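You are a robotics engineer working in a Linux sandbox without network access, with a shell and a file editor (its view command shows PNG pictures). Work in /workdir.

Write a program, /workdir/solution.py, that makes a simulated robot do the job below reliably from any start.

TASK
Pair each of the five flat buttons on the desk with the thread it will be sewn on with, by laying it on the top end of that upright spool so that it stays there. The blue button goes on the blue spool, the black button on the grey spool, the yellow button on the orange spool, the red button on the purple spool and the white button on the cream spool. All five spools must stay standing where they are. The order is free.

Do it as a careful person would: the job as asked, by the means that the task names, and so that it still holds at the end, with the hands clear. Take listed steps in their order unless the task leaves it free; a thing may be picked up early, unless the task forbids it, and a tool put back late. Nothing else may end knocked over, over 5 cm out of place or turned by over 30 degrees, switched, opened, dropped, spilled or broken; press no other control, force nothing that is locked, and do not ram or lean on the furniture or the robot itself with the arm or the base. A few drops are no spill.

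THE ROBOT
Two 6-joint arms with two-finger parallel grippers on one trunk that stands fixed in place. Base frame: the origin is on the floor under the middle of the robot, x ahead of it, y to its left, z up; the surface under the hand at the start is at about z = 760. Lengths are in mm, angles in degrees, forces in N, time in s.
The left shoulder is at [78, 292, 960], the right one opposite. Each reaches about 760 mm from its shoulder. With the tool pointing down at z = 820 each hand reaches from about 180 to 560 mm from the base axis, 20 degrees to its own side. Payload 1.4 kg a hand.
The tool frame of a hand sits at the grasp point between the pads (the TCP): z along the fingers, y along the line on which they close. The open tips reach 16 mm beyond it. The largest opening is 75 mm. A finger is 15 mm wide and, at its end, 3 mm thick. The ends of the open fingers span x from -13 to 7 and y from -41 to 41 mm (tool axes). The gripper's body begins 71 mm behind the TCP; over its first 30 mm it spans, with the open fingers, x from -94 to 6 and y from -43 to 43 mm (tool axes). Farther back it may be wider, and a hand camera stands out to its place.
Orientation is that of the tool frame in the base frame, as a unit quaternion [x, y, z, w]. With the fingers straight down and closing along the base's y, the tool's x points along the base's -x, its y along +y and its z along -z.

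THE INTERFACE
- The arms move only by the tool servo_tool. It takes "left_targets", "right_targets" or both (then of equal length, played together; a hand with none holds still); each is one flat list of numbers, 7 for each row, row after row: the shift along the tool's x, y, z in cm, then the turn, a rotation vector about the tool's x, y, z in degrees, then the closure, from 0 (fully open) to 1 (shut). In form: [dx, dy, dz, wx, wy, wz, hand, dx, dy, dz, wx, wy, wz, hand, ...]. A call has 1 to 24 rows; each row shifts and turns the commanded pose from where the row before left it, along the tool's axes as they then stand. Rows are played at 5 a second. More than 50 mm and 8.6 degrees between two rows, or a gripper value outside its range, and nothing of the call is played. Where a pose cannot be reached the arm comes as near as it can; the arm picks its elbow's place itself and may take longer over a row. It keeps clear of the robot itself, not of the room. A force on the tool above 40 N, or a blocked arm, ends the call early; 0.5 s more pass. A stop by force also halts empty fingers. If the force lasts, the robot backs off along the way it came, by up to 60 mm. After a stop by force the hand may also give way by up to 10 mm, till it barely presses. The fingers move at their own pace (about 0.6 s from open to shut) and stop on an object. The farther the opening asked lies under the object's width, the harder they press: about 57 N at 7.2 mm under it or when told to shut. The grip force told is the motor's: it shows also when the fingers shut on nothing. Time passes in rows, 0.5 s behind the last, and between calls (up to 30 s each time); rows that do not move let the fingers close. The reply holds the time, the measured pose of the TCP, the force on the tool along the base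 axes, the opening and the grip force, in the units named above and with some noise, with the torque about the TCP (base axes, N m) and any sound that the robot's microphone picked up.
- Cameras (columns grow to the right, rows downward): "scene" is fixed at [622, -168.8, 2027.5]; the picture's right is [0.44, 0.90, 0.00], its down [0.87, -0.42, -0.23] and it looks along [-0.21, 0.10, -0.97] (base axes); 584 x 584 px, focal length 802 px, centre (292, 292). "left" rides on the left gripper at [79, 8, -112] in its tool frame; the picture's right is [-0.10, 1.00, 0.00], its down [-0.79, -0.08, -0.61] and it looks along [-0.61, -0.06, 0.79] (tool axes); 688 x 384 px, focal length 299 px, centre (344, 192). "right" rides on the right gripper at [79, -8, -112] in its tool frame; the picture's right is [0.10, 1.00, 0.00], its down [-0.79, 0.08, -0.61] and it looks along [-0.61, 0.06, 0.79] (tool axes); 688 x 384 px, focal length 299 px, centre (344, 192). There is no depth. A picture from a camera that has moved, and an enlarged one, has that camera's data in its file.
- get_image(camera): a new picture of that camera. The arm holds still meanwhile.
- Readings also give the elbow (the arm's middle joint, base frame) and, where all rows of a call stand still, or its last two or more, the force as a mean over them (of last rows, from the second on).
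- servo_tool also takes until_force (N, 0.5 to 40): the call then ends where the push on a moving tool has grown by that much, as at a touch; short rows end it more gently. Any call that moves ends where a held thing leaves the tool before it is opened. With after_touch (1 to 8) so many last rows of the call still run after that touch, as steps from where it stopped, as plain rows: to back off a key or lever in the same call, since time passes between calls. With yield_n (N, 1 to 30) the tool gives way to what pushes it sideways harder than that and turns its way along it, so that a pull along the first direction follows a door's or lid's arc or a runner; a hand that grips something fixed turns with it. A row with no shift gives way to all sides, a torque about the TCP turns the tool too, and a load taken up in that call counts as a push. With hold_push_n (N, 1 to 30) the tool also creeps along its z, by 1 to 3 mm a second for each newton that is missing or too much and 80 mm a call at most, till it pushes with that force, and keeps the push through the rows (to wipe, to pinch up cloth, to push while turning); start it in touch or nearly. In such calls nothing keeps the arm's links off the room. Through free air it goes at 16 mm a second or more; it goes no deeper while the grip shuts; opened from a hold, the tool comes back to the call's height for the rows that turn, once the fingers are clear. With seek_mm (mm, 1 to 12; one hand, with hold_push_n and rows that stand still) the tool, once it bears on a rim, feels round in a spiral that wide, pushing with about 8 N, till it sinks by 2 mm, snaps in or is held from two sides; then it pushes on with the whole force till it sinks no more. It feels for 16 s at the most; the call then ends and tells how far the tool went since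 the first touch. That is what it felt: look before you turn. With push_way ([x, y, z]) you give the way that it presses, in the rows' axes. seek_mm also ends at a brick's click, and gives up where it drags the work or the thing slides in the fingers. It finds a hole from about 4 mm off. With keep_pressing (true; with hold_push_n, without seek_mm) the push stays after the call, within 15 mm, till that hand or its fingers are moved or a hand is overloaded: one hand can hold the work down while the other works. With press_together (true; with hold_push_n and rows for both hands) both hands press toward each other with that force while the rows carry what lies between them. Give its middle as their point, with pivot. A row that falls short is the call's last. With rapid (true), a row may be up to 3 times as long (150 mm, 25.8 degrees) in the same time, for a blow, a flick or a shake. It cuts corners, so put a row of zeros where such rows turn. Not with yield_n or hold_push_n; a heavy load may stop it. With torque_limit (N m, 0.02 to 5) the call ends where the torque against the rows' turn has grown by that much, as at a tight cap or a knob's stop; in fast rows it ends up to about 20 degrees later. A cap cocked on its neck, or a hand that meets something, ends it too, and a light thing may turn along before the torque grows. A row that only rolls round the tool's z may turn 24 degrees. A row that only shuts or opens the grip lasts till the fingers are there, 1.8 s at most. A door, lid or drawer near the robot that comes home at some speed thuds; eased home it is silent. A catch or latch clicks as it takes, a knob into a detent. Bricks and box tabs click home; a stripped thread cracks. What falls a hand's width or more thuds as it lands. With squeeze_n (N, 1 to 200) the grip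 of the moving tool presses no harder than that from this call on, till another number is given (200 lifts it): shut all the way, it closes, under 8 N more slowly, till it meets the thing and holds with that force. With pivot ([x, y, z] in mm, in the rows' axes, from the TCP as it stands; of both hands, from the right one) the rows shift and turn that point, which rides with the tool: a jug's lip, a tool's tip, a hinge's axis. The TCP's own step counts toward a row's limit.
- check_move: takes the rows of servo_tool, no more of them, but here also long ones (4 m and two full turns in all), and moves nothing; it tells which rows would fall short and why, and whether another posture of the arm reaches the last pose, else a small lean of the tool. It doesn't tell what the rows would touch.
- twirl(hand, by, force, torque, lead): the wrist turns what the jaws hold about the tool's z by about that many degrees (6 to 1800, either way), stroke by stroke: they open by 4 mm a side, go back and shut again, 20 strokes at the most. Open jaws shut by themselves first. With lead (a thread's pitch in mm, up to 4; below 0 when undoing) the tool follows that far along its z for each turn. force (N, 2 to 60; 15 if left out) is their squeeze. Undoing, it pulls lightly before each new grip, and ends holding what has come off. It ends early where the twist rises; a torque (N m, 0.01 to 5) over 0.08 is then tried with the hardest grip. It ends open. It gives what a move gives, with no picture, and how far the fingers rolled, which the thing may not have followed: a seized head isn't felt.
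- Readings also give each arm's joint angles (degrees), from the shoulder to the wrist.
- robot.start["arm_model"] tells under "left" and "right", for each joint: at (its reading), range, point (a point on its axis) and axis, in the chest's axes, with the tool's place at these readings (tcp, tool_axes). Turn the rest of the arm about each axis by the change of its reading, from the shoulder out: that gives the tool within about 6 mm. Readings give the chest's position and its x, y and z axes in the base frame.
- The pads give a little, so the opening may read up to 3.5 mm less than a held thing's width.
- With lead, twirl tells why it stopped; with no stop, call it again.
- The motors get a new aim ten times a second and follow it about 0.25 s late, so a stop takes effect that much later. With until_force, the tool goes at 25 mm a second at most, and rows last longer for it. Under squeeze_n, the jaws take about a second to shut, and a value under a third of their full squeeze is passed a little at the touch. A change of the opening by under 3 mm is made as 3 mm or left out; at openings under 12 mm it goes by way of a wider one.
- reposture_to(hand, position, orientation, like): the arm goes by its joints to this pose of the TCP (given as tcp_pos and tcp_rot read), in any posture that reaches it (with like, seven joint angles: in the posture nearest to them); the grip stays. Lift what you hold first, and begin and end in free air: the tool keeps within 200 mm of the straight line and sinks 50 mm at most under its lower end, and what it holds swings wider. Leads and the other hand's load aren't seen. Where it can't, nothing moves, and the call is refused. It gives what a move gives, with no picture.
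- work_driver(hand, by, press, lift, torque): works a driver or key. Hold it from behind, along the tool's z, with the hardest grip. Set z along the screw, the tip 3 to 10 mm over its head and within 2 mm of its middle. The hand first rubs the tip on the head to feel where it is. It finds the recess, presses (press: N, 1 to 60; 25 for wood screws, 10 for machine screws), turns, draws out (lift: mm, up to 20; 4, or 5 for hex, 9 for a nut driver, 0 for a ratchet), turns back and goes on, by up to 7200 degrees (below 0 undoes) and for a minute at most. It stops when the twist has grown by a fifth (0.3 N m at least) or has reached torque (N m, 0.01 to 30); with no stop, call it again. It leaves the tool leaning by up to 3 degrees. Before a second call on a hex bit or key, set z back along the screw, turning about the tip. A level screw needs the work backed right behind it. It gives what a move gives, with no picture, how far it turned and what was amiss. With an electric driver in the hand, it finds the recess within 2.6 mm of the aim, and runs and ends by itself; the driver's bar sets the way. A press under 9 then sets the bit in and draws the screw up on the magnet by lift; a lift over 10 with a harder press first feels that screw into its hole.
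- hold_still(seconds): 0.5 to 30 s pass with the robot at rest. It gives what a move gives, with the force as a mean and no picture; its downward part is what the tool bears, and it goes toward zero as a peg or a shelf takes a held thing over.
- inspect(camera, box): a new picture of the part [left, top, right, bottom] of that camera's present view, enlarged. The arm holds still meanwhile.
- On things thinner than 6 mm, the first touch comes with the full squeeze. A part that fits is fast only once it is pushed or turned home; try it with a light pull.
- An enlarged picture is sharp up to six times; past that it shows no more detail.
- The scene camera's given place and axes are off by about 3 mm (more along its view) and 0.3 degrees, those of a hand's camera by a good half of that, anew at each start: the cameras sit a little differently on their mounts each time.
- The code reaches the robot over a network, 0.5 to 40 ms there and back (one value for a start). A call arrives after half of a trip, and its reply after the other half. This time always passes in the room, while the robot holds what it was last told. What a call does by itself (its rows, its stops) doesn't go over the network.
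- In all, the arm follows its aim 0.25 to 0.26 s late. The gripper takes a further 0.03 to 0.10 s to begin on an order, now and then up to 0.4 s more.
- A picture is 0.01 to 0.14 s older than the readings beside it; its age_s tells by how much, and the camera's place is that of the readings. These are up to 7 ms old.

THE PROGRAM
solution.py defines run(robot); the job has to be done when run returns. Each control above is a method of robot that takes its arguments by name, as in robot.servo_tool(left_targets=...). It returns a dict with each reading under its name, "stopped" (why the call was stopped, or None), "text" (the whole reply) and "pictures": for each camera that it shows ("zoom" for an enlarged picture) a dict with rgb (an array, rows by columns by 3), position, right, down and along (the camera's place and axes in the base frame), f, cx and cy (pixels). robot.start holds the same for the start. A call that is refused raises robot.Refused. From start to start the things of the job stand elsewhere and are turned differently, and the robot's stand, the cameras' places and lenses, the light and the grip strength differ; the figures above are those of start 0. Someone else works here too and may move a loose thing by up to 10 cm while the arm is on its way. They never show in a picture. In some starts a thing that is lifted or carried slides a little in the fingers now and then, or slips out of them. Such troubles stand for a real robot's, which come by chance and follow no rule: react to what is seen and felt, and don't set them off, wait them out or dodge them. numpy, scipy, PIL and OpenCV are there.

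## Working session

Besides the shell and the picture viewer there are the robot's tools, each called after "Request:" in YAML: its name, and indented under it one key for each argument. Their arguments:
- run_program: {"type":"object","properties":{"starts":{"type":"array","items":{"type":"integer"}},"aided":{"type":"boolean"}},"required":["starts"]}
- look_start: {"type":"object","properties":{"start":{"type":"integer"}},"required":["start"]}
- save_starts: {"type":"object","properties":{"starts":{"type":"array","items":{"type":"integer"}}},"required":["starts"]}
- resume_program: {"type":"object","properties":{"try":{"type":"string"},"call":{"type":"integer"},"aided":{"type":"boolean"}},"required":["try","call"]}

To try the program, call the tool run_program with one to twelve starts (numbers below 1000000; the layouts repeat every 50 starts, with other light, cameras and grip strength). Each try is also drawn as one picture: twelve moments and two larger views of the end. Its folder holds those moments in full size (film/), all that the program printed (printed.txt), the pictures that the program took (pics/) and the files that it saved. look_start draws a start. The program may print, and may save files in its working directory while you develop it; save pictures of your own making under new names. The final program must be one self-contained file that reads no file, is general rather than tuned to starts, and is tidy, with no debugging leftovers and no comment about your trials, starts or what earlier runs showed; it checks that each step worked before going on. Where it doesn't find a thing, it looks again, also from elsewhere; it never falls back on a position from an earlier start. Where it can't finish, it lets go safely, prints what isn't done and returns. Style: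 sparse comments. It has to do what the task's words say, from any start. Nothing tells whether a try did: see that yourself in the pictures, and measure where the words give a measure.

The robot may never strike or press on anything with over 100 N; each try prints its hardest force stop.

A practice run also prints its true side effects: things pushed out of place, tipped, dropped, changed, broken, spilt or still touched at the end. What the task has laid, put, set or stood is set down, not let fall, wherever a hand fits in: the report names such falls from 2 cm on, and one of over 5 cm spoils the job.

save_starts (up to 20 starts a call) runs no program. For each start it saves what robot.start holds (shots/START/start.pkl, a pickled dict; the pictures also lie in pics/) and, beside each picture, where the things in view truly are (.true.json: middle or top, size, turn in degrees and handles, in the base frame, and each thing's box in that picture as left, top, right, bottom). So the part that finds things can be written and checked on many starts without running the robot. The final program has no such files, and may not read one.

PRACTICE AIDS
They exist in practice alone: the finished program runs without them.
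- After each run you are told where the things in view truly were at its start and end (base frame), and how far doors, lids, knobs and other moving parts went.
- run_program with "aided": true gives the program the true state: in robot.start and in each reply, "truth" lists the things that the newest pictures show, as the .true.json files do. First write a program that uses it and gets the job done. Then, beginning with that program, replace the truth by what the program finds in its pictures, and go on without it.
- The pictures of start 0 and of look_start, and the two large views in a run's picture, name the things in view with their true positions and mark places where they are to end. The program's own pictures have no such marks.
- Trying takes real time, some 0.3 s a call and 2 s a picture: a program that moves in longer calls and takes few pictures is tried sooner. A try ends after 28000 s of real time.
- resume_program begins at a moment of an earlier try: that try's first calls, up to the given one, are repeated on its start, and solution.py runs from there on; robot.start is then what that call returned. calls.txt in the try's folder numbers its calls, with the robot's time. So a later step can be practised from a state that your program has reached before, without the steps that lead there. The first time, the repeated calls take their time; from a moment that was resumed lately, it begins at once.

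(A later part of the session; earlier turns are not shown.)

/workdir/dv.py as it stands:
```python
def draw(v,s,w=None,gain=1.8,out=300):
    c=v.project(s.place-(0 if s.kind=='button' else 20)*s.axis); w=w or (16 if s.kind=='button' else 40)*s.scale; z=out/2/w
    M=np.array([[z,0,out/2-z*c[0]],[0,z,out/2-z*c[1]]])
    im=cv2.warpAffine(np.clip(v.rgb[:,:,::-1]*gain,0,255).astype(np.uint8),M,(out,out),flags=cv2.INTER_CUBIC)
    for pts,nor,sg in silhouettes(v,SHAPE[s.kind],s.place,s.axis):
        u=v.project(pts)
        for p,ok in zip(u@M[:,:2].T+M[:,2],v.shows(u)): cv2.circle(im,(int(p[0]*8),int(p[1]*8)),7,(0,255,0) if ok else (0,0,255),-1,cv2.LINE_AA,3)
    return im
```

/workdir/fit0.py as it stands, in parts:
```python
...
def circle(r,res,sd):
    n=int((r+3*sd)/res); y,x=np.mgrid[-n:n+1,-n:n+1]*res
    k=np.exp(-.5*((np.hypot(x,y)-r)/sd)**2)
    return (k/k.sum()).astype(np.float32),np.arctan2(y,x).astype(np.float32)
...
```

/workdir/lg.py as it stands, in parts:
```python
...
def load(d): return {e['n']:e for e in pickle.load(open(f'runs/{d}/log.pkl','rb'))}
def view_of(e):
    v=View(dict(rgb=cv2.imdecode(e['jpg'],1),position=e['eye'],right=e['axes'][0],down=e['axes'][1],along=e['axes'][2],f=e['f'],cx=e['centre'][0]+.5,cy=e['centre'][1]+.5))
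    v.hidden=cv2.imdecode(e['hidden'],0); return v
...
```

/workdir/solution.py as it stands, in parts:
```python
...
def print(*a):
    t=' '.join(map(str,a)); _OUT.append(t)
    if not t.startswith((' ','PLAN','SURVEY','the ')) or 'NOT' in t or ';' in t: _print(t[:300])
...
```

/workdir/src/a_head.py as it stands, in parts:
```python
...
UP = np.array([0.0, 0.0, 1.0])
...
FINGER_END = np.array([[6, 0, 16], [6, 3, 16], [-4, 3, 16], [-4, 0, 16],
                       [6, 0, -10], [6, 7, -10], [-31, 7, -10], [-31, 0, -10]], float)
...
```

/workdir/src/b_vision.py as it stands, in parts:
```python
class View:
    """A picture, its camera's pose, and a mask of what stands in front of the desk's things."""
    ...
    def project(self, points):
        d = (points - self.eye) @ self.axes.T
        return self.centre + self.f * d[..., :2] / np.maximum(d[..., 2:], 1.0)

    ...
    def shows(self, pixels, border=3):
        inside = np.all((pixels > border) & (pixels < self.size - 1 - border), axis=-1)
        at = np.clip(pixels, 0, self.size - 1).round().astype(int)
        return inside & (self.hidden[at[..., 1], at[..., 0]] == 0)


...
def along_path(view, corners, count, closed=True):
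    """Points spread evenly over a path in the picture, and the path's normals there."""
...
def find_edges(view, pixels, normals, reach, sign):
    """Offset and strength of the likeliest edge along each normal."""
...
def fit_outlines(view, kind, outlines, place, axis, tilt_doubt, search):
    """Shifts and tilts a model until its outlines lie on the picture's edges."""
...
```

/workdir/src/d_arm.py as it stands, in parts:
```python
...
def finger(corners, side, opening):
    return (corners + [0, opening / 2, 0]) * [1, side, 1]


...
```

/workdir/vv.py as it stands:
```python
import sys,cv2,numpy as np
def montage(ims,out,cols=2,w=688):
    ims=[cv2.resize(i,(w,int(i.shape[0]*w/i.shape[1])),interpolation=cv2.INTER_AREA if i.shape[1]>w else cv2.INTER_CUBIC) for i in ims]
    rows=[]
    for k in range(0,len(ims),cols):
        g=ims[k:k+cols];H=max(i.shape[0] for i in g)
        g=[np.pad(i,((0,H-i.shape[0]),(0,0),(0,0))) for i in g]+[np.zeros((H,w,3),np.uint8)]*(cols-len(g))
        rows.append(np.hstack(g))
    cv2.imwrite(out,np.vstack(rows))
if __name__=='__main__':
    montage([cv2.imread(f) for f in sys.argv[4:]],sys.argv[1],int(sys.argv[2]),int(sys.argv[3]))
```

View /workdir/runs/010_start1/fits1.jpg

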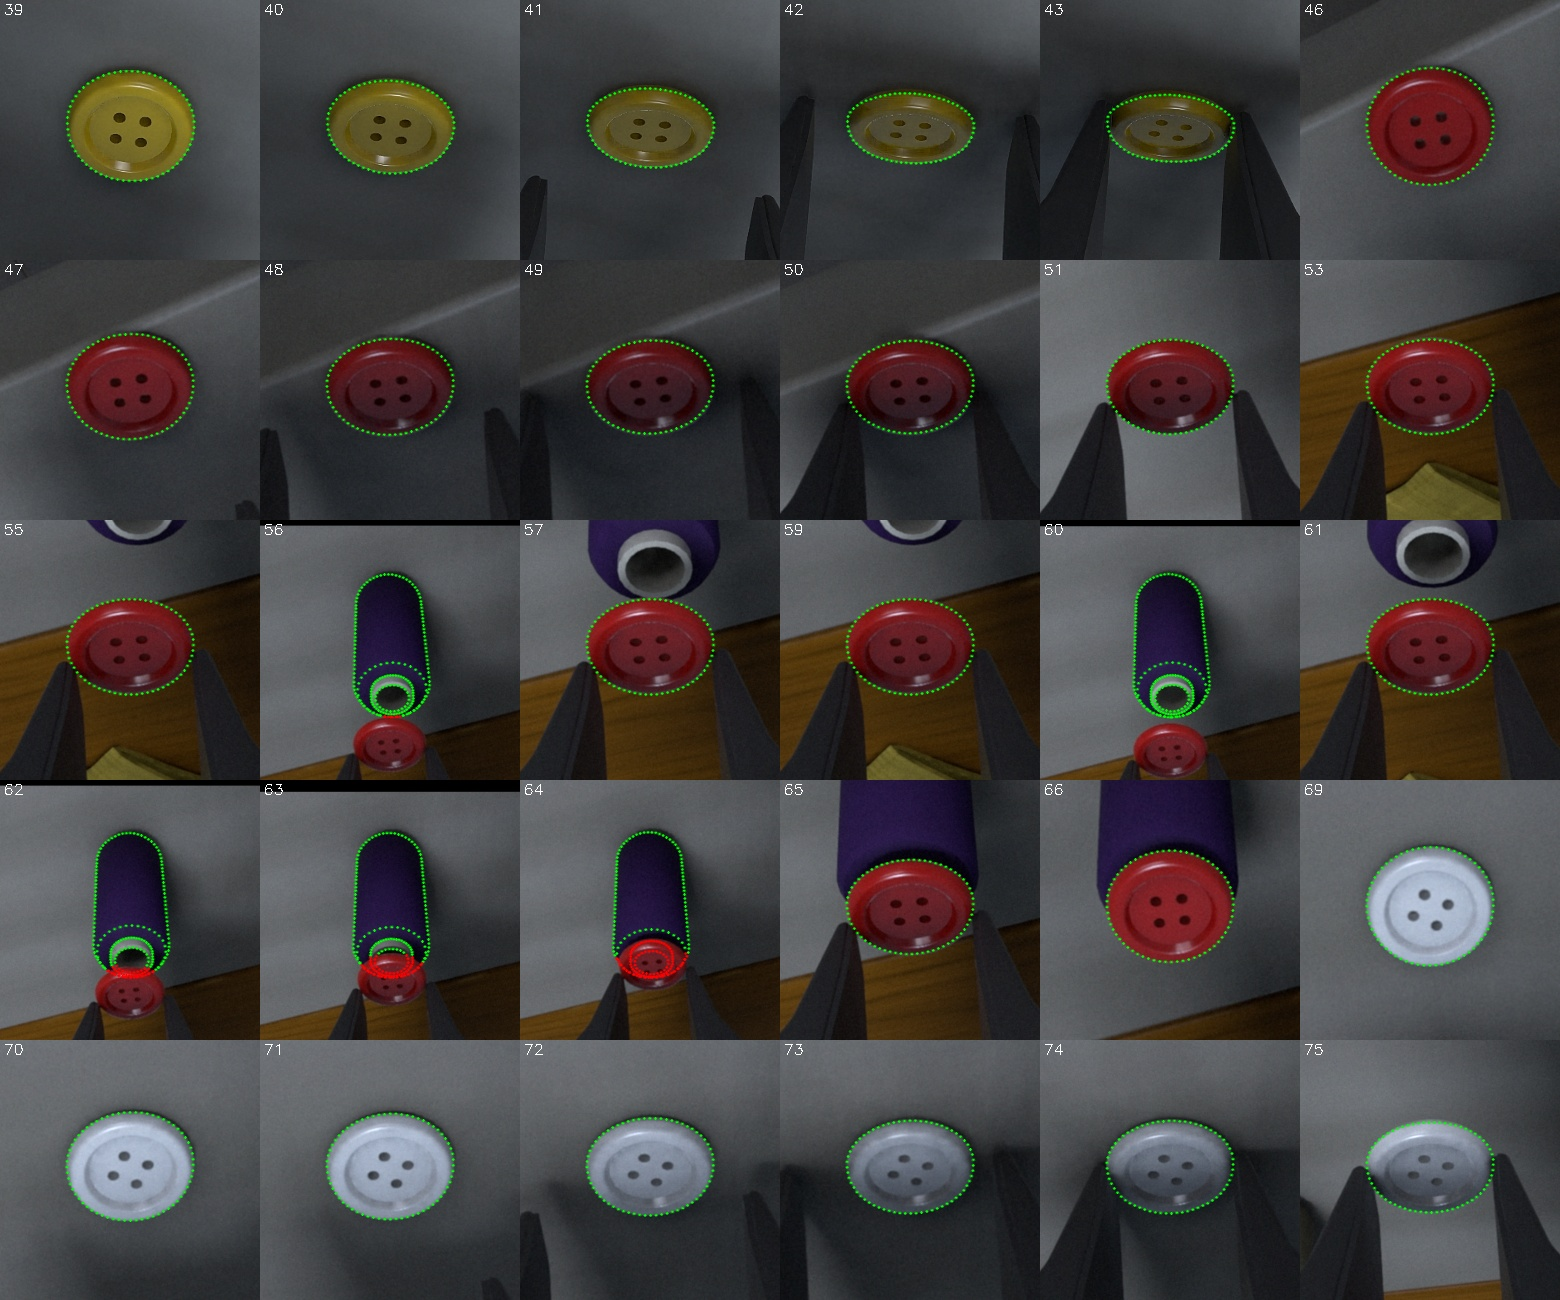

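```bash
cd /workdir && sed -n 205,345p runs/010_start1/log.txt | grep -v "seen\|dshift" | cut -c1-170; sed -n 580,650p runs/010_start1/log.txt | grep -v "seen\|dshift" | cut -c1-170
```

```text
   target in tool [37.4 -0.  73.9] tip z 67.8
  HOME yellow h=68 None miss[ 0.5  0.1 -0.2]
  step to [467.2 -94.  796.9] miss[-0.5  0.4  0.7] rot[ 0.  -0.3  0.2] F[0.1, -1.1, 2.5]
   #40 ok  yellow button [465.1 -94.3 763.6] lean[ 0.2 -0.5] sup[100] vis[100] m0.63 col[36 15 90] mv[-0.2 -0. ]
   target in tool [20.7  0.1 45.8] tip z 35.0
  HOME yellow h=35 None miss[0.2 0.  0. ]
  step to [467.  -94.  771.9] miss[-0.1  0.3  1.6] rot[ 0.   0.2 -0.2] F[0.0, 0.1, 2.2]
   #41 ok  yellow button [465.2 -94.8 762.9] lean[ 0.5 -1.1] sup[100] vis[100] m0.57 col[41 14 78] mv[-0.1 -0.1]
   target in tool [ 8.8 -0.2 25.4] tip z 11.4
  HOME yellow h=10 None miss[0.1 0.3 1.4]
  step to [466.8 -94.1 764.9] miss[-0.2 -0.3 -1. ] rot[-0.1  0.1 -0.2] F[0.6, 1.0, 2.1]
  step to [466.8 -94.1 761.9] miss[-0.4  0.7 -0.4] rot[0.1 0.2 0.1] F[0.5, 0.6, 2.2]
  step to [466.8 -94.1 758.9] miss[-0.9 -0.1 -0.5] rot[-0.   0.2  0.1] F[-0.3, 0.1, 2.3]
  step to [466.8 -94.1 755.9] miss[-0.7 -0.5  2.3] rot[-0.   0.2 -0. ] F[-3.2, -1.2, 4.2]
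   #42 ok  yellow button [466.  -94.9 762.2] lean[ 0.7 -1.5] sup[98] vis[100] m0.51 col[43 15 68] mv[-0. -0.]
   target in tool [ 0.3 -0.2 12.8] tip z -3.7
  gap 0 -> 20.1 force 26.1 
   #43 HELD slid=True [2.7 0.2 9.2] axis[-31.5   0.6 -47.9] fit[2.7 0.2 9.2] [-31.5   0.6] open 20.1 sup0.86 m0.48
!!!! servo_tool t: 115.1
left_tcp_pos: [228.1, 503.5, 977.4]
left_tcp_rot: [-0.423, 0.906, 0.002, -0.001]
left_force: [-1.7, -1.0, -0.4]
left_ft_torque: [0.01, 0.01, -0.03]
left_opening: 75.0
left_finger_force: 0.0
left_joint angles: [-50.3, 7.8, 0.0, 96.8, 75.3, 90.2, -0.2]
left_elbow: [95.9, 342.9, 1222.0]
right_tcp_pos: [453.6, -100.9, 813.2]
right_tcp_rot: [-0.164, 0.952, 0.029, 0.256]
right_force: [1.0, 0.8, 0.6]
right_ft_torque: [-0.01, 0.01, -0.02]
right_opening: 0.6
right_finger_force: 0.1
right_joint angles: [28.4, 30.5, 0.0, 107.9, 12.2, 96.0, 7.3]
right_elbow: [195.8, -227.0, 1187.1]
right joints a
yellow button: the right arm was stopped: stopped in row 5 (right hand): the held thing left the tool; the commanded pose is now the measured one
  gap 34.0 -> 33.5 force 0.1 
  step to [460.8 -96.9 861.9] miss[-0.5 -0.4 -3.4] rot[-0.3  0.6  0. ] F[0.2, 0.1, -2.2]
  travel right to [ 380.3 -137.8  910. ] miss[ 3.2  1.7 -1.1] t=119.2
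  travel right to [ 225 -500  960] miss[ 1.3  2.7 -0.2] t=122.5
SURVEY lost {('button', 'blue'), ('button', 'black')} paired [] real 196
PLAN red left 18 -21 real 197
  travel left to [275.8 121.5 869.9] miss[-1.9  1.6  1.4] t=131.3
   #44 ok  white button [429.9 265.2 744.1] lean[ 1.1 -1.6] sup[100] vis[100] m0.68 col[61 -4 -6] mv[0.1 0.3]
   #44 ok  red button [360.4  72.8 746.7] lean[0.8 0.1] sup[100] vis[100] m0.51 col[ 19 104 -12] mv[-0.1 -0.3]
PLAN red left 18 -21 real 201
  travel left to [359.7  88.8 861.9] miss[-4.5 -0.7  1. ] t=133.9
  step to [359.7  88.8 841.9] miss[-0.4 -1.4  0.5] rot[-0.3  0.2 -0. ] F[-5.5, 3.1, 0.6]
   #45 ok  cream spool [558.9 203.8 820.3] lean[ 2.  -3.5] sup[93  8 84 62] vis[100 100 100 100] m0.41 col[1 2 6] mv[0.2 0.6]
   #45 ok  red button [360.9  91.7 757.8] lean[0.3 2.7] sup[100] vis[100] m0.61 col[ 31 150  -5] mv[0.2 0.3]
   #45 ok  white button [433.9 276.3 758.6] lean[0.9 2. ] sup[97] vis[75] m0.46 col[62 -5 -7] mv[-0.2 -0.5]
   #45 ok  yellow button [ 493.6 -111.1  750.5] lean[0.3 0.5] sup[100] vis[78] m0.53 col[ 43  14 122] mv[-0.1 -0.2]
  step to [359.8  89.1 829.9] miss[-0.5 -0.3 -1.4] rot[ 0.4  0.5 -0. ] F[2.8, -2.8, 0.4]
   #46 ok  red button [359.9  88.5 763.2] lean[ 0.5 -0.1] sup[100] vis[100] m0.61 col[ 34 138 -11] mv[ 0.3 -0.3]
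   target in tool [21.6 -0.5 77.8] tip z 65.6
  HOME red h=68 None miss[-1.   0.6 -2.5]
  step to [360.1  88.9 796.9] miss[-2.7  1.4 -2.8] rot[0.1 0.4 0.1] F[-5.6, 3.0, 0.8]
   #47 ok  red button [358.9  89.6 761. ] lean[ 0.4 -0.3] sup[100] vis[100] m0.56 col[ 24 112 -14] mv[-0.5  0.3]
   target in tool [11.5 -0.3 46.8] tip z 32.9
  HOME red h=35 None miss[-1.3  0.8 -2.1]
  step to [359.6  89.2 771.9] miss[ 0.2 -1.   1. ] rot[ 0.2 -0.3 -0.1] F[0.5, 0.5, 1.1]
   #48 ok  red button [360.   87.7 762.4] lean[ 0.1 -0.3] sup[96] vis[100] m0.49 col[ 10  88 -18] mv[ 0.4 -0.5]
   target in tool [ 6.1 -0.3 24.8] tip z 10.3
  HOME red h=10 None miss[-0.   0.3  0.3]
  step to [360.   88.7 764.9] miss[0.2 0.8 0.4] rot[0.  0.  0.1] F[0.3, -1.8, 3.6]
  step to [360.   88.7 761.9] miss[0.  0.6 3.1] rot[0.  0.  0.1] F[-2.6, 2.6, 6.1]
  step to [360.   88.7 758.9] miss[0.  0.6 6. ] rot[0.  0.  0.1] F[-3.3, 2.2, 7.0]
   #49 ok  red button [360.2  89.1 761.5] lean[ 0.2 -0.5] sup[96] vis[100] m0.47 col[  4  83 -19] mv[-0.1  0.1]
   target in tool [ 4.  -0.2 17.9] tip z 3.1
  gap 0 -> 20.5 force 21.8 
   #50 HELD slid=True [ 7.  -2.4 16.4] axis[-19.1   0.3 -54. ] fit[ 7.  -2.4 16.4] [-19.1   0.3] open 20.5 sup0.98 m0.51
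  step to [359.8  87.9 861.9] miss[-1.   0.7 -0.2] rot[0.3 0.2 0. ] F[-2.7, 2.2, -1.6]
   #51 HELD slid=False [ 7.1 -2.2 16.3] axis[-18.7   0.3 -54.2] fit[ 6.8 -2.4 16.6] [-17.7   0.3] open 20.5 sup1.00 m0.69
  travel left to [540.4 102.  861.9] miss[-0.8 -2.8  3. ] t=148.8
   #52 ok  purple spool [544.5 105.7 817. ] lean[0.2 0. ] sup[ 68 100 100  59] vis[100 100 100 100] m0.48 col[-39  29 -72] mv[0.1 0.9]
   #52 ok  cream spool [560.9 200.7 819.5] lean[0.3 0.3] sup[81 70 89 50] vis[100 100  86 100] m0.33 col[-5  1  7] mv[ 0. -0.]
   #52 ok  orange spool [592.7 -52.5 819.7] lean[-1.  -0.1] sup[83 45 80 21] vis[100 100 100 100] m0.41 col[-9 45 39] mv[ 0.3 -0.2]
   #52 ok  yellow button [476.6 -99.1 755.7] lean[-3.3  2.3] sup[95] vis[100] m0.66 col[ 46  14 154] mv[-0.4 -0.5]
   #53 HELD slid=True [ 7.2 -2.3 15.5] axis[-17.3  -0.5 -54.6] fit[ 7.2 -2.3 15.5] [-17.3  -0.5] open 20.5 sup0.94 m0.55
the button has slid in the fingers; coming in again
  travel left to [540.5 102.9 861.9] miss[-1.8 -2.1 -5.2] t=150.8
   #54 ok  purple spool [541.  102.5 817.9] lean[0.2 0.3] sup[ 83 100  98  84] vis[100 100 100 100] m0.47 col[-37  30 -75] mv[0.2 0.2]
   #54 ok  cream spool [558.5 197.5 819.5] lean[ 0.3 -0.2] sup[87 70 87 50] vis[100 100 100 100] m0.34 col[-5  2  8] mv[0.3 0.4]
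   #54 ok  orange spool [588.9 -54.7 819.9] lean[-0.5  0.3] sup[77 45 80 28] vis[100 100 100 100] m0.41 col[-12  47  43] mv[ 0.3 -0.2]
   #54 ok  yellow button [ 474.6 -108.6  751.1] lean[-2.3  1.8] sup[93] vis[73] m0.46 col[ 49  14 155] mv[-0.3 -0.7]
   #55 HELD slid=False [ 7.  -2.4 15.4] axis[-17.2  -0.5 -54.7] fit[ 7.  -2.3 15.8] [-16.8  -0.3] open 20.5 sup0.94 m0.56
  step to [540.7 103.1 842. ] miss[-1.3 -1.1 -3.1] rot[0.5 0.7 0.3] F[13.5, -6.7, 1.3]
   #56 ok  purple spool [541.1 103.  817.5] lean[ 0.1 -0.1] sup[ 97 100 100  62] vis[100 100  94  90] m0.48 col[-56  35 -82] mv[ 0.1 -0. ]
   target in tool [12.6 -1.2 37.3] tip z 80.3
  HOME purple h=24 None miss[-1.4 -1.  -3.4]
   #57 HELD slid=True [ 7.1 -2.3 15.8] axis[-16.9  -0.3 -54.8] fit[ 7.1 -2.3 15.8] [-16.9  -0.3] open 20.5 sup0.91 m0.61
the button has slid in the fingers; coming in again
  step to [540.7 104.1 861.9] miss[-0.3 -0.9  1.2] rot[ 0.  -0.2 -0.1] F[-3.2, 0.7, -2.3]
  travel left to [540.7 103.  861.9] miss[-2.5 -0.9 -4.7] t=154.8
   #58 ok  purple spool [542.3 102.6 816. ] lean[ 0.  -0.7] sup[ 62 100 100  59] vis[100 100 100 100] m0.48 col[-42  30 -73] mv[-0.   0.2]
   #58 ok  cream spool [558.5 197.8 818.8] lean[ 0.1 -0.4] sup[93 79 91 56] vis[100 100 100 100] m0.35 col[-7  1  9] mv[-0.2  0.1]
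   #58 ok  orange spool [593.2 -59.7 815.3] lean[-3.8 -2.5] sup[93 16 75 37] vis[100 100 100 100] m0.41 col[-11  38  30] mv[ 0.3 -0.4]
   #58 ok  yellow button [ 474.3 -106.5  751.5] lean[-2.8  1.7] sup[89] vis[76] m0.47 col[ 48  14 154] mv[-0.1  0.1]
   #59 HELD slid=False [ 6.9 -2.3 15.8] axis[-16.8  -0.3 -54.8] fit[ 6.9 -2.4 16. ] [-16.7  -0.5] open 20.5 sup0.95 m0.56
  step to [540.7 103.3 842. ] miss[-1.5 -0.5 -0.7] rot[0.3 0.5 0.3] F[6.4, -3.1, 1.4]
   #60 ok  purple spool [541.  103.4 817.4] lean[-0.  -0.2] sup[ 97 100 100  71] vis[100 100 100 100] m0.53 col[-51  33 -79] mv[-0.1  0.1]
   target in tool [13.2 -1.5 40.4] tip z 83.4
  HOME purple h=24 None miss[-1.5 -0.6 -0.5]
   #61 HELD slid=False [ 6.9 -2.3 15.8] axis[-16.8  -0.3 -54.8] fit[ 7.  -2.3 15.9] [-16.8  -0.2] open 20.5 sup0.94 m0.60
  step to [540.6 103.3 827. ] miss[ 1.3 -1.2  3.2] rot[-0.3 -0.3  0. ] F[8.8, -4.8, 1.5]
   #62 ok  purple spool [541.2 103.2 818. ] lean[ 0.  -0.1] sup[100  93 100  47] vis[66 62 86 71] m0.38 col[-60  34 -81] mv[ 0.2 -0.1]
   target in tool [12.6 -1.4 28.6] tip z 72.0
  step to [540.9 103.2 827. ] miss[-1.   0.2 -3.1] rot[-0.   0.1  0. ] F[-13.0, 4.2, -0.1]
   #63 ok  purple spool [539.9 103.4 815.8] lean[-0.2 -0.3] sup[100 100 100  15] vis[47 33 81 62] m0.31 col[-72  37 -85] mv[-1.2  0.5]
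   target in tool [10.1 -2.2 23.3] tip z 66.2
  HOME purple h=9 None miss[ 0.7 -0.3 -2.8]
  step to [539.6 103.7 820.7] miss[ 1.3 -1.3 -0.1] rot[-0.  -0.2 -0.1] F[11.9, -5.0, 4.5]
  step to [539.6 103.7 819. ] miss[ 1.  -0.5  1.3] rot[-0.2 -0.4  0. ] F[7.1, -3.2, 0.4]
  step to [539.6 103.7 819. ] miss[ 0.4 -0.6  1.1] rot[-0.  -0.2 -0.1] F[-9.1, 3.4, 0.2]
  step to [471.7 -93.  771.9] miss[-0.7  0.8 -0.3] rot[0.  0.2 0.1] F[0.5, -0.4, 0.8]
   #114 ok  yellow button [469.  -91.6 762.7] lean[ 0.3 -1.3] sup[100] vis[100] m0.56 col[39 15 79] mv[-0.3  0.3]
   target in tool [ 7.7  0.9 23.4] tip z 9.2
  HOME yellow h=10 None miss[ 0.5 -0.8 -0.8]
  step to [471.4 -92.8 764.9] miss[-0.1 -0.5 -0.8] rot[-0.2  0.3  0.1] F[1.2, 1.0, 2.7]
  step to [471.4 -92.8 761.9] miss[-0.  -0.8 -1.1] rot[-0.1  0.2 -0.1] F[-2.1, -1.5, 2.3]
  step to [471.4 -92.8 758.9] miss[-0.1 -0.1 -0.3] rot[-0.   0.1 -0.1] F[-1.2, -1.5, 3.5]
  step to [471.4 -92.8 755.9] miss[-0.  -0.5  2.3] rot[-0.2  0.1  0. ] F[-1.7, -0.8, 5.1]
   #115 ok  yellow button [470.1 -93.7 762.7] lean[ 0.8 -1.8] sup[100] vis[100] m0.51 col[41 15 69] mv[ 0. -0.]
   target in tool [ 0.9  0.3 12.6] tip z -3.6
  gap 0 -> 20.5 force 21.0 
   #116 HELD slid=True [ 2.2  0.5 11.3] axis[-30.3  -0.2 -48.7] fit[ 2.2  0.5 11.3] [-30.3  -0.2] open 20.5 sup0.91 m0.51
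  step to [470.5 -92.3 861.9] miss[-1.7 -1.2 -5.8] rot[-0.4  0.6  0.1] F[1.5, 0.8, -1.0]
   #117 HELD slid=False [ 2.2  0.5 11.3] axis[-30.3  -0.2 -48.7] fit[ 5.5 -0.   6.4] [-29.4   0.1] open 20.5 sup0.75 m0.50
  travel right to [589.  -54.5 861.9] miss[-2.   2.3  4.6] t=316.6
   #118 ok  orange spool [589.1 -56.5 818.1] lean[-0.2  0.2] sup[ 97 100  95  81] vis[100 100  83 100] m0.52 col[-25  58  66] mv[-0.1  0.2]
   #118 ok  purple spool [541.  100.6 818.3] lean[-0.2  0.3] sup[56 20 87 78] vis[100 100 100 100] m0.43 col[-106   55  -74] mv[-0.2 -0.3]
   #118 ok  red button [539.5  98.2 822.2] lean[ 1.2 -1.1] sup[100] vis[57] m0.42 col[ 26 134  -9] mv[0.3 0. ]
   #119 HELD slid=False [ 3.3  0.2 10.4] axis[-30.4  -0.1 -48.6] fit[3.1 0.2 9.9] [-30.4   0.2] open 20.5 sup0.80 m0.43
  step to [588.9 -54.3 842. ] miss[0.2 0.9 2.5] rot[ 0.  -0.7 -0.1] F[1.8, 2.7, 2.2]
   #120 ok  orange spool [588.7 -54.1 818.6] lean[-0.2  0.3] sup[100 100  95  87] vis[100 100 100 100] m0.52 col[-39  62  70] mv[0.1 0.1]
   target in tool [17.7  0.1 34.3] tip z 79.7
  HOME orange h=24 None miss[0.2 0.3 2. ]
   #121 HELD slid=True [ 4.1 -0.2  8.6] axis[-30.2  -1.5 -48.7] fit[ 4.1 -0.2  8.6] [-30.2  -1.5] open 20.5 sup0.81 m0.43
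the button has slid in the fingers; coming in again
  step to [589.7 -54.2 861.9] miss[-0.6  1.   0.9] rot[-0.1  0.3  0.2] F[-10.5, -5.1, -3.0]
  travel right to [589.  -54.2 861.9] miss[1.  1.7 7.9] t=322.0
   #122 ok  orange spool [588.3 -53.7 818.3] lean[-0.  -0.4] sup[100 100  87  84] vis[100 100  73 100] m0.49 col[-14  59  64] mv[-0.1  0.1]
   #122 ok  purple spool [540.  103.  818.2] lean[-0.1  0.2] sup[64 12 84 71] vis[100 100 100 100] m0.41 col[-115   54  -72] mv[-0.  -0.1]
   #123 HELD slid=False [ 3.8 -0.1  8.9] axis[-30.3  -1.  -48.7] fit[3.1 0.2 9.8] [-30.4   0.1] open 20.5 sup0.81 m0.45
  step to [588.9 -54.1 842. ] miss[-1.5  0.5 -2.4] rot[-0.2  0.2  0. ] F[4.4, 2.6, 1.3]
   #124 ok  orange spool [588.9 -53.4 818.9] lean[-0.1  0.2] sup[100 100  90  78] vis[100 100 100 100] m0.49 col[-50  65  69] mv[0.2 0.2]
   target in tool [13.9  0.1 29.6] tip z 73.7
  HOME orange h=24 None miss[-1.4 -0.6 -3. ]
   #125 HELD slid=False [ 3.8 -0.1  8.9] axis[-30.3  -1.  -48.7] fit[ 1.2  0.7 13.6] [-27.1  -1. ] open 20.5 sup0.77 m0.47
  step to [589.1 -53.9 827. ] miss[0.1 1.4 5. ] rot[ 0.1 -0.3  0.2] F[-1.2, -1.0, 1.8]
   #126 ok  orange spool [588.1 -53.5 817.7] lean[0.  0.1] sup[100 100  91  71] vis[100 100 100 100] m0.47 col[-56  67  66] mv[-0.4 -0.1]
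   target in tool [12.9 -0.4 22.1] tip z 66.7
  step to [588.7 -54.  827. ] miss[-2.3 -0.7 -3.9] rot[-0.1  0.4  0.2] F[-8.1, -4.6, -1.1]
   #127 ok  orange spool [588.5 -53.7 818. ] lean[-0.1  0.2] sup[100 100  98 100] vis[50 29 81 56] m0.32 col[-92  72  57] mv[0.  0.1]
   target in tool [ 5.   0.4 15.9] tip z 57.4
  step to [588.7 -53.9 827. ] miss[-1.1 -0.5 -1.5] rot[-0.   0.1  0.2] F[-6.7, -2.3, -0.2]
   #128 ok  orange spool [589.1 -54.2 818.1] lean[-0. -0.] sup[100  71  96  83] vis[62 58 89 75] m0.36 col[-82  70  62] mv[0.2 0. ]
   target in tool [ 7.2  0.1 17.5] tip z 59.9
  HOME orange h=9 None miss[-1.2 -0.5 -1.8]
  step to [588.9 -53.9 821.7] miss[0.5 0.6 1.7] rot[ 0.1 -0.2  0.1] F[-1.0, -1.6, 1.1]
  step to [588.9 -53.9 819.9] miss[0.  0.7 0.9] rot[ 0.  -0.1  0. ] F[2.6, 1.7, 2.0]
  step to [588.9 -53.9 819. ] miss[ 0.3 -0.   0.9] rot[0.1 0.  0.1] F[-4.7, -2.4, 1.6]
   #129 ok  orange spool [588.7 -54.4 818. ] lean[-0.1  0.1] sup[100   0  93 100] vis[45  0 80 50] m0.27 col[-88  72  59] mv[-0.1 -0.1]
   target in tool [ 6.3 -0.2 11.9] tip z 54.6
   #130 HELD slid=False [ 3.6 -0.   9.1] axis[-30.3  -0.5 -48.6] fit[3.3 0.2 9.4] [-30.3   0.5] open 20.5 sup0.75 m0.42
  gap 40.0 -> 40.3 force 0.0 
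  step to [590.1 -53.4 861.9] miss[0.2 1.2 0.7] rot[-0.  -0.   0.1] F[8.0, 3.6, -0.3]
   #131 LOOKFAIL ('button', 'yellow') button [591.4 -52.1 822.6] lean[ 0.  -0.1] sup[100] vis[100] m0.75 col[115 -25  20]
   #132 ok  orange spool [588.7 -53.5 819.5] lean[-0.2  0.3] sup[56 41 81 71] vis[100 100  80 100] m0.32 col[-19  58  61] mv[0.2 0.1]
   #132 ok  purple spool [540.5 103.5 818.9] lean[0. 0.] sup[68 12 86 71] vis[100 100 100 100] m0.43 col[-109   52  -69] mv[-0.1  0. ]
   #132 ok  red button [539.1 101.1 822.8] lean[ 1. -1.] sup[100] vis[57] m0.41 col[ 25 137  -7] mv[-0.  0.]
yellow button: the yellow button is not where it was
  travel right to [ 484.4 -102.7  910. ] miss[ 1.5 -0.6 -4.6] t=337.4
```

```bash
cd /workdir && python -c "
from lg import *
L=load('010_start1')
ims=[]
for n in (7,8,24,25,49,50):
    e=L[n]; v=view_of(e); im=np.clip(v.rgb[:,:,::-1]*2.6,0,255).astype(np.uint8).copy()
    for side in (-1,1):
        P=e['tcp']+finger(FINGER_END,side,e['opening'])@e['rot'].T
        u=v.project(P)
        for a,b in [(0,1),(1,2),(2,3),(3,0),(0,4),(1,5),(3,7),(2,6)]: cv2.line(im,tuple(np.int32(u[a])),tuple(np.int32(u[b])),(0,255,0),1)
    ims.append(im)
montage(ims,'v/a.png',2,688)
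"
```

```text
(no output)
```

View /workdir/v/a.png

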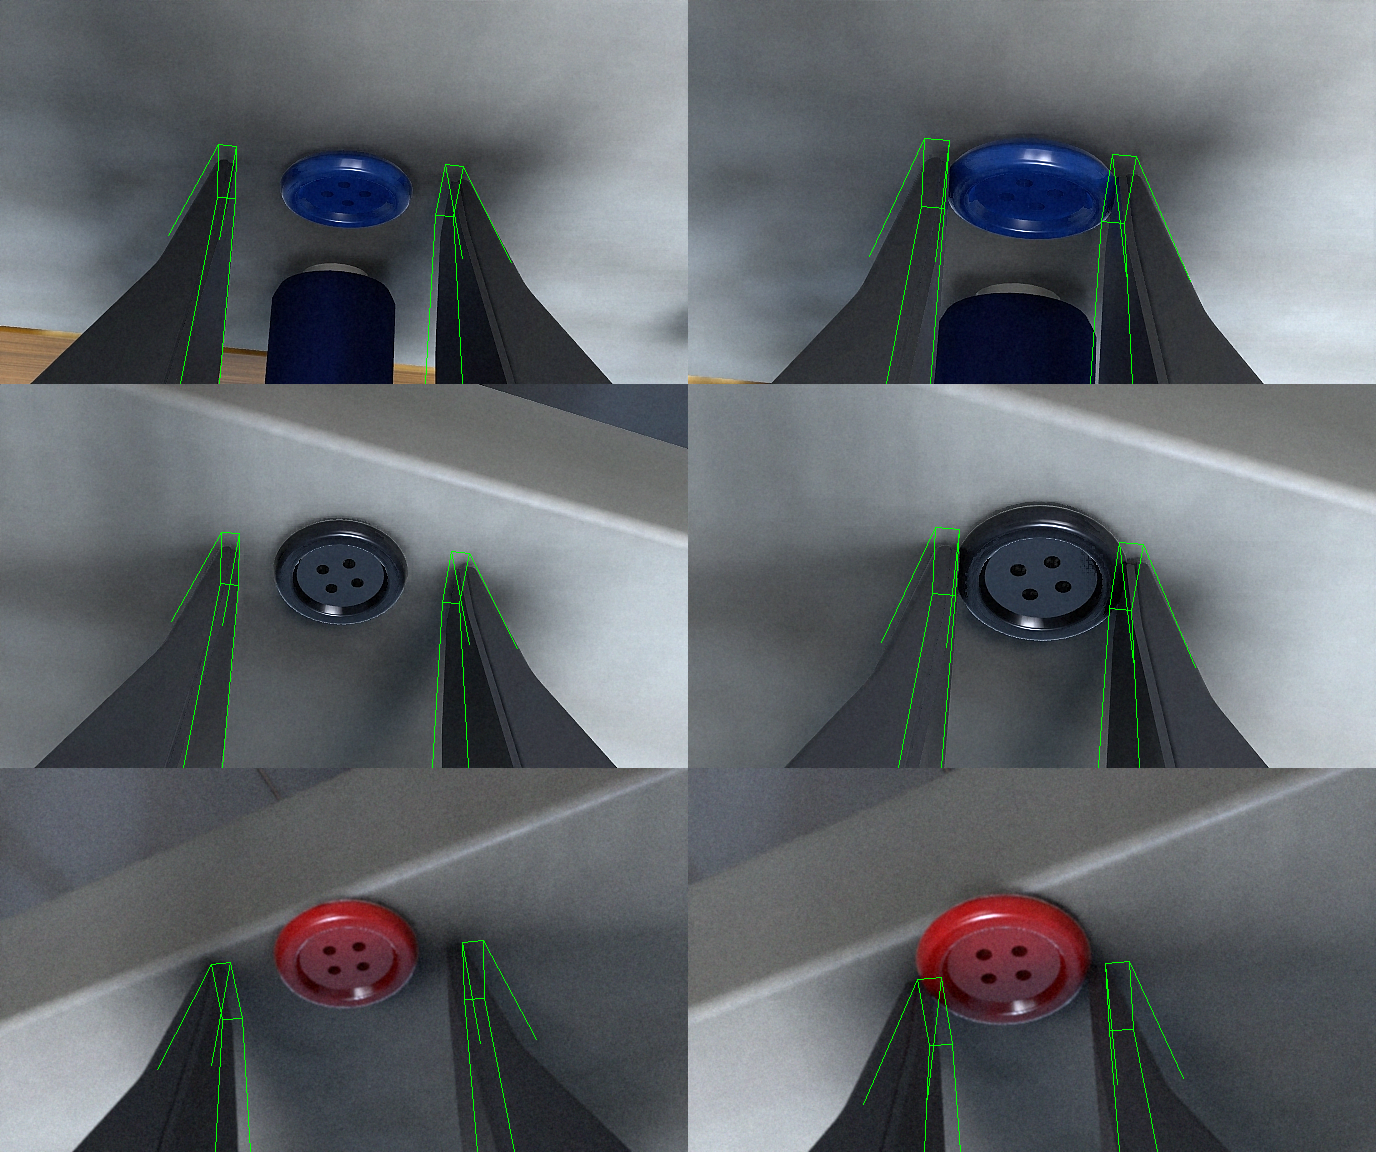

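```bash
cd /workdir && python -c "
from lg import *
for f in sorted(glob.glob('runs/008_*/sv.pkl'))[:1]:
    d=pickle.load(open(f,'rb')); print({k:type(v) for k,v in d.items()})
    for k,v in d.items():
        if isinstance(v,list): print(k,len(v),[ (x.keys() if isinstance(x,dict) else type(x)) for x in v[:2]])
"; ls runs/008_start1 runs/008_start1/pics; tail -40 runs/008_start1/solution.py
```

```text
{'pics': <class 'list'>, 'truth': <class 'list'>, 'hand': <class 'list'>}
pics 7 [dict_keys(['position', 'right', 'down', 'along', 'f', 'cx', 'cy', 'age_s', 'rgb']), dict_keys(['position', 'right', 'down', 'along', 'f', 'cx', 'cy', 'age_s', 'rgb'])]
truth 33 [dict_keys(['name', 'centre', 'size', 'yaw', 'tilt', 'foot_top_z']), dict_keys(['name', 'centre', 'size', 'yaw', 'tilt', 'foot_top_z'])]
hand 2 [<class 'tuple'>, <class 'tuple'>]
runs/008_start1:
calls.txt
film
film.png
pics
printed.txt
solution.py
sv.pkl

runs/008_start1/pics:
000_left.json
000_left.png
000_right.json
000_right.png
000_scene.json
000_scene.png
004_scene.json
004_scene.png
005_zoom.json
005_zoom.png
006_zoom.json
006_zoom.png
007_zoom.json
007_zoom.png
008_zoom.json
008_zoom.png
009_zoom.json
009_zoom.png
010_zoom.json
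010_zoom.png
012_left.json
012_left.png
013_zoom.json
013_zoom.png
018_right.json
018_right.png
019_zoom.json
019_zoom.png
            x, y, depth = self.camera_axes @ (self.to_tool(middle) - self.camera_place)
            size = np.array(whole["rgb"].shape[1::-1])
            half = size / 2 * np.clip(whole["f"] * span / max(depth, 50) / size[1], 1 / 6, 1)
            centre = np.clip([whole["cx"], whole["cy"]] + whole["f"] * np.array([x, y]) / max(depth, 50),
                             half, size - half)
            box = [float(value) for value in (*(centre - half), *(centre + half))]
            picture = self.robot.inspect(camera=self.side, box=box)["pictures"]["zoom"]
        view = View(picture)
        r = view.axes.T @ self.camera_axes
        self.reading = view.eye - r @ self.camera_place, r
        view.displace(self.rotation @ r.T, self.reading[0], self.shift)
        for side in (-1, 1):
            for corners in (FINGER_END, FINGER_ROOT):
                view.hide(self.to_map(finger(corners, side, self.opening) + self.finger_shift), 0.7)
        view.hide(self.to_map(PALM), 2)
        return view


import pickle
def run(robot):
    A=[Arm(robot,s) for s in('left','right')]
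    for a in A: a.park()
    r=robot.get_image(camera='scene'); whole=View(r['pictures']['scene']); pics=[r['pictures']['scene']]
    x,y=(np.arange(WORK_AREA[0,i],WORK_AREA[1,i],20) for i in(0,1))
    px=whole.project(np.array([[a,b,790] for a in x for b in y])); px=px[whole.shows(px)]
    half=whole.size[0]/2/2.4; margin=45*whole.scale(np.array([450,0,790]))
    lo,hi=np.maximum(px.min(0)-margin,0)+half,np.minimum(px.max(0)+margin,whole.size)-half
    n=np.ceil(np.maximum(hi-lo,0)/(2*half-2*margin)).astype(int)+1
    for u in np.linspace(lo[0],hi[0],n[0]):
        for v in np.linspace(lo[1],hi[1],n[1]):
            if (np.abs(px-[u,v]).max(1)<half-margin).any():
                pics.append(robot.inspect(camera='scene',box=[u-half,v-half,u+half,v+half])['pictures']['zoom'])
    truth=r['truth']
    hand=[]
    for a in A:
        a.travel(a.tip(),np.array([400,a.outward*170,880]),attitude(-15*a.outward,15))
        rr=robot.get_image(camera=a.side); truth=truth+rr['truth']
        hand.append((a.side,rr['pictures'][a.side],robot.inspect(camera=a.side,box=[229,106,459,234])['pictures']['zoom'],a.reading,a.opening))
        a.park()
    pickle.dump(dict(pics=pics,truth=truth,hand=hand),open('sv.pkl','wb'))
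```

```bash
cd /workdir && python -c "
from lg import *
ims=[]
for f in sorted(glob.glob('runs/008_*/sv.pkl'))[:3]:
    d=pickle.load(open(f,'rb'))
    for side,w,z,rd,op in d['hand']:
        v=View(z); im=np.clip(v.rgb[:,:,::-1]*2.2,0,255).astype(np.uint8).copy()
        for s in(-1,1):
            u=v.project(rd[0]+finger(FINGER_END,s,op)@rd[1].T)
            for p in u: cv2.circle(im,tuple(np.int32(p)),2,(0,255,0),-1)
        ims.append(im); print(side,op)
montage(ims,'v/a.png',2,800)
"
```

```text
left 75.0
right 75.0
left 75.0
right 75.0
left 74.9
right 74.9
```

View /workdir/v/a.png

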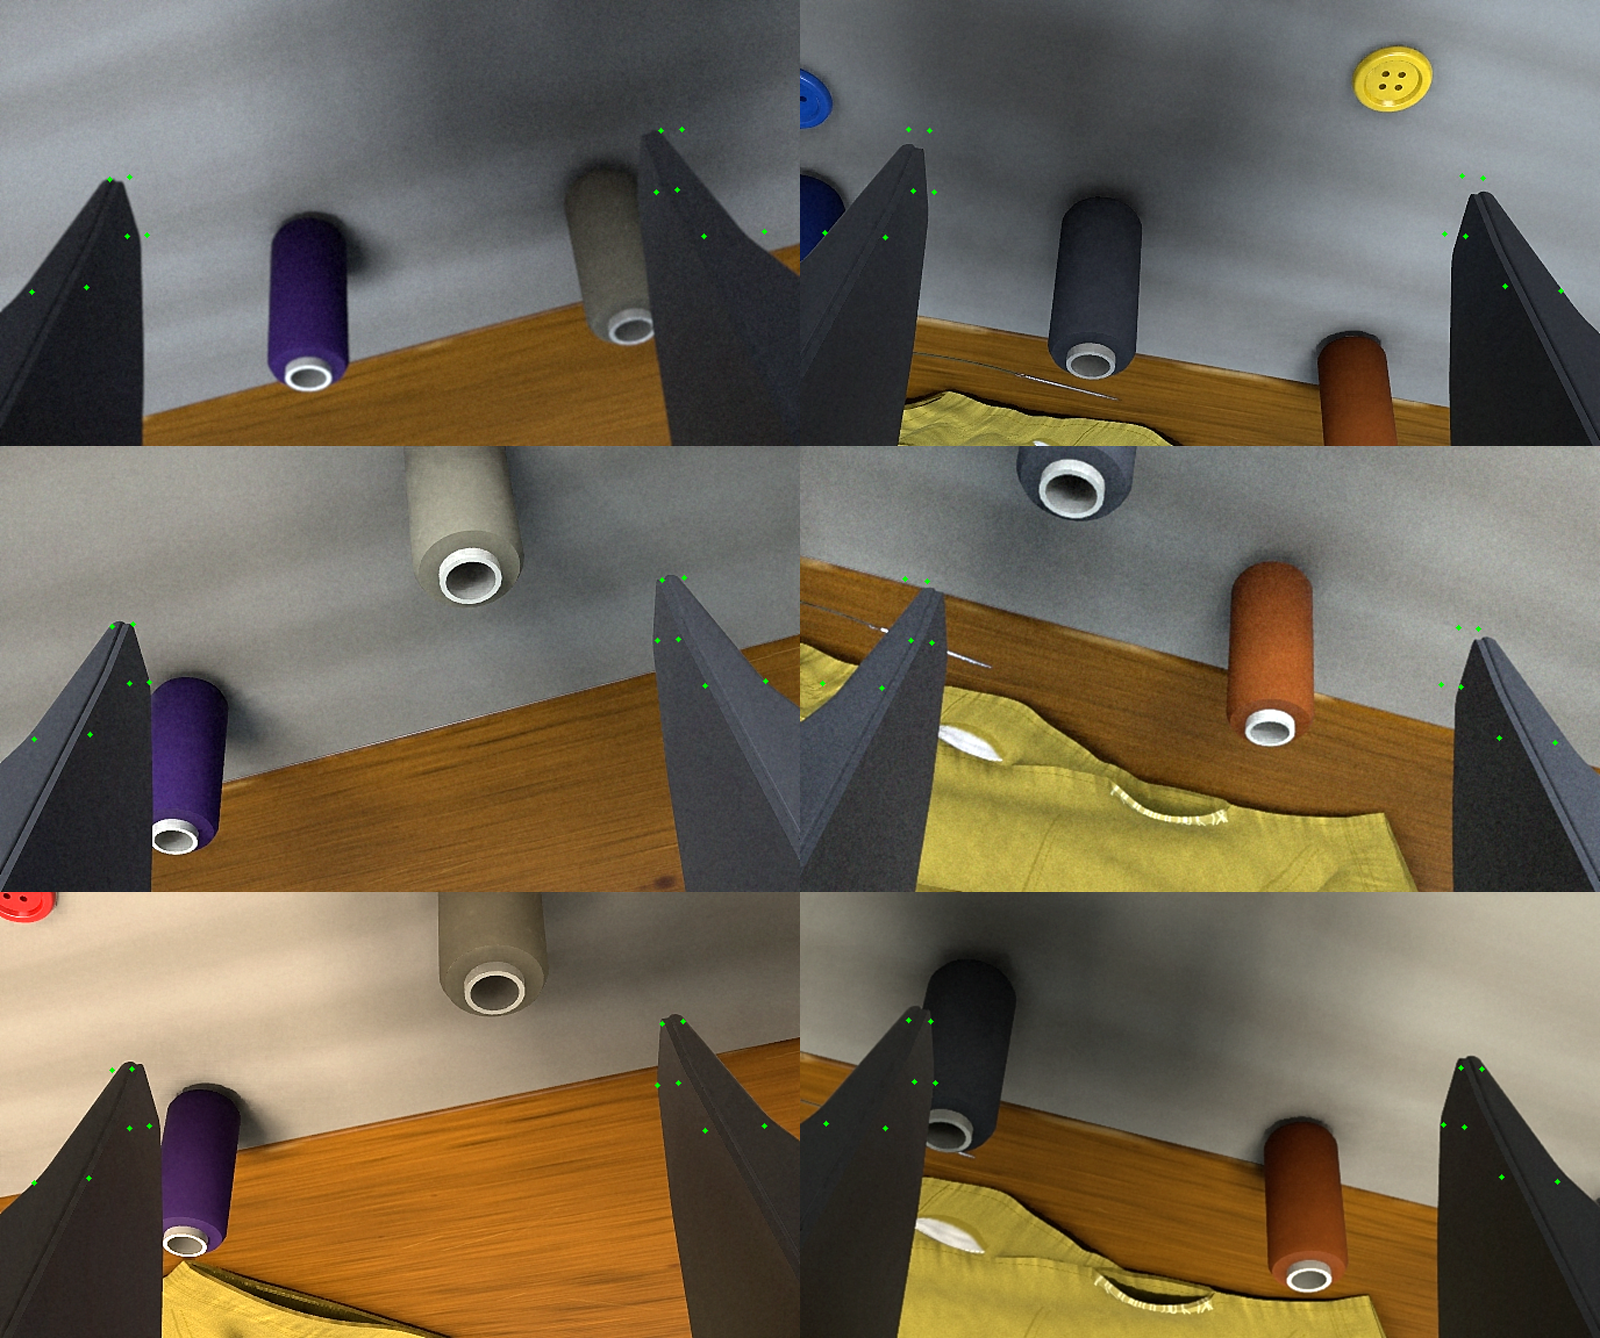

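```bash
cd /workdir && cat > t16.py <<'E'
from lg import *
from scipy.optimize import least_squares
D=[]
for f in sorted(glob.glob('runs/008_*/sv.pkl')):
    d=pickle.load(open(f,'rb'))
    for side,w,z,rd,op in d['hand']:
        v=View(z); p,r=rd; v.eye=r.T@(v.eye-p); v.axes=v.axes@r; D.append((f[5:17],side,v))
P=np.array([[6,7,-10],[6,2.6,15],[6,1.9,16],[6,0,15.6],[-1,0,16],[-6,0,14],[-14,0,7],[-31,0,-10]],float)
def outl(v,P,t):
    for s in(-1,1):
        yield *along_path(v,finger(P,s,75)+t,90,False),0
T=[]
for n,side,v in D:
    t=np.zeros(3)
    for sr in(5,2):
        s=fit_outlines(v,'f',lambda p,a:outl(v,P,p),t,UP,.01,sr); t=s.place
    T.append(t); print(n,side,t,s.support,s.merit)
T=np.array(T)
def dist(v,P,t,s,px):
    u=v.project(finger(P,s,75)+t); a,b=u[:-1],u[1:]; d=b-a
    k=np.clip(((px[:,None]-a)*d).sum(2)/(d*d).sum(1),0,1); e=px[:,None]-a-k[...,None]*d
    L=np.linalg.norm(e,axis=2); i=L.argmin(1); j=np.arange(len(px))
    return L[j,i]*np.sign(e[j,i,0]*d[i,1]-e[j,i,1]*d[i,0])
free=np.zeros(P.shape,bool); free[0,1]=1; free[1,1:]=1;free[2,1:]=1; free[3:,0]=1; free[3:,2]=1
P0=P.copy()
for it in range(4):
    E=[]
    for (n,side,v),t in zip(D,T):
        for s in(-1,1):
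            pts,nor=along_path(v,finger(P,s,75)+t,160,False); px=v.project(pts)
            m,st=find_edges(v,px,nor,5 if it<2 else 3,0); ok=(st>10)&v.shows(px)
            E.append((px+m[:,None]*nor)[ok])
    def res(x):
        Q=P.copy(); Q[free]=x[:free.sum()]; t=x[free.sum():].reshape(-1,3)
        return np.concatenate([dist(D[i//2][2],Q,t[i//2],(-1,1)[i%2],E[i]) for i in range(len(E))]+[t.mean(0)*30,(Q-P0)[free]*.3])
    r=least_squares(res,np.r_[P[free],T.ravel()],loss='cauchy',f_scale=.5,max_nfev=15)
    P[free]=r.x[:free.sum()]; T=r.x[free.sum():].reshape(-1,3); print(np.median(np.abs(r.fun)))
print(P);print(T,T.std(0))
ims=[]
for (n,side,v),t in list(zip(D,T))[:4]:
    im=np.clip(v.rgb[:,:,::-1]*2.2,0,255).astype(np.uint8).copy()
    for s in(-1,1):
        c=v.project(finger(P,s,75)[3]+t); M=np.array([[4,0,200-4*c[0]],[0,4,60-4*c[1]]])
        j=cv2.warpAffine(im,M,(400,500),flags=cv2.INTER_CUBIC)
        for p in v.project(along_path(v,finger(P,s,75)+t,90,False)[0])@M[:,:2].T+M[:,2]: cv2.circle(j,tuple(np.int32(p)),1,(0,255,0),-1)
        ims.append(j)
montage(ims,'v/a.png',4,400)
E
python t16.py
```

```text
008_start1/s left [-1.06 -2.13  2.56] [0.7  0.58] 0.36066580746750987
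008_start1/s right [ 0.99  0.07 -4.61] [0.79 0.71] 0.4435301151808838
008_start13/ left [ 0.3  -0.55  1.59] [0.71 0.75] 0.40563668032116706
008_start13/ right [-0.06  2.16 -0.94] [0.64 0.73] 0.42475254128760487
008_start17/ left [-0.3   0.55  3.56] [0.71 0.66] 0.43801034530535754
008_start17/ right [ 1.69 -0.49  1.46] [0.61 0.68] 0.42383500130511464
008_start19/ left [ 4.36  1.72 -4.34] [0.74 0.6 ] 0.4239692108440952
008_start19/ right [ 0.87  0.58 -0.39] [0.64 0.73] 0.43323387161546534
008_start22/ left [-0.41 -0.75  0.29] [0.7  0.69] 0.40581613280990686
008_start22/ right [-0.65 -2.07 -0.56] [0.51 0.77] 0.3620351015329965
008_start6/s left [ 0.25 -0.82  1.19] [0.69 0.7 ] 0.3646288163515035
008_start6/s right [1.53 1.81 2.38] [0.54 0.61] 0.32842323443558386
0.17671316031222775
0.18577758509621167
0.18448950884529372
0.18357921307214015
[[  6.     7.43 -10.  ]
 [  6.     2.86  15.58]
 [  6.     1.98  16.36]
 [  5.29   0.    16.15]
 [ -4.35   0.    16.14]
 [ -5.96   0.    15.21]
 [-18.4    0.     1.35]
 [-25.62   0.   -11.33]]
[[-1.45 -2.16  2.32]
 [ 0.59  0.09 -4.88]
 [-0.11 -0.56  1.31]
 [-0.5   2.21 -1.08]
 [-0.69  0.54  3.31]
 [ 1.26 -0.48  1.33]
 [ 3.91  1.67 -4.33]
 [ 0.45  0.64 -0.56]
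 [-0.84 -0.78  0.02]
 [-1.18 -1.98 -0.32]
 [-0.14 -0.85  0.86]
 [ 1.23  1.8   2.02]] [1.4  1.36 2.39]
```

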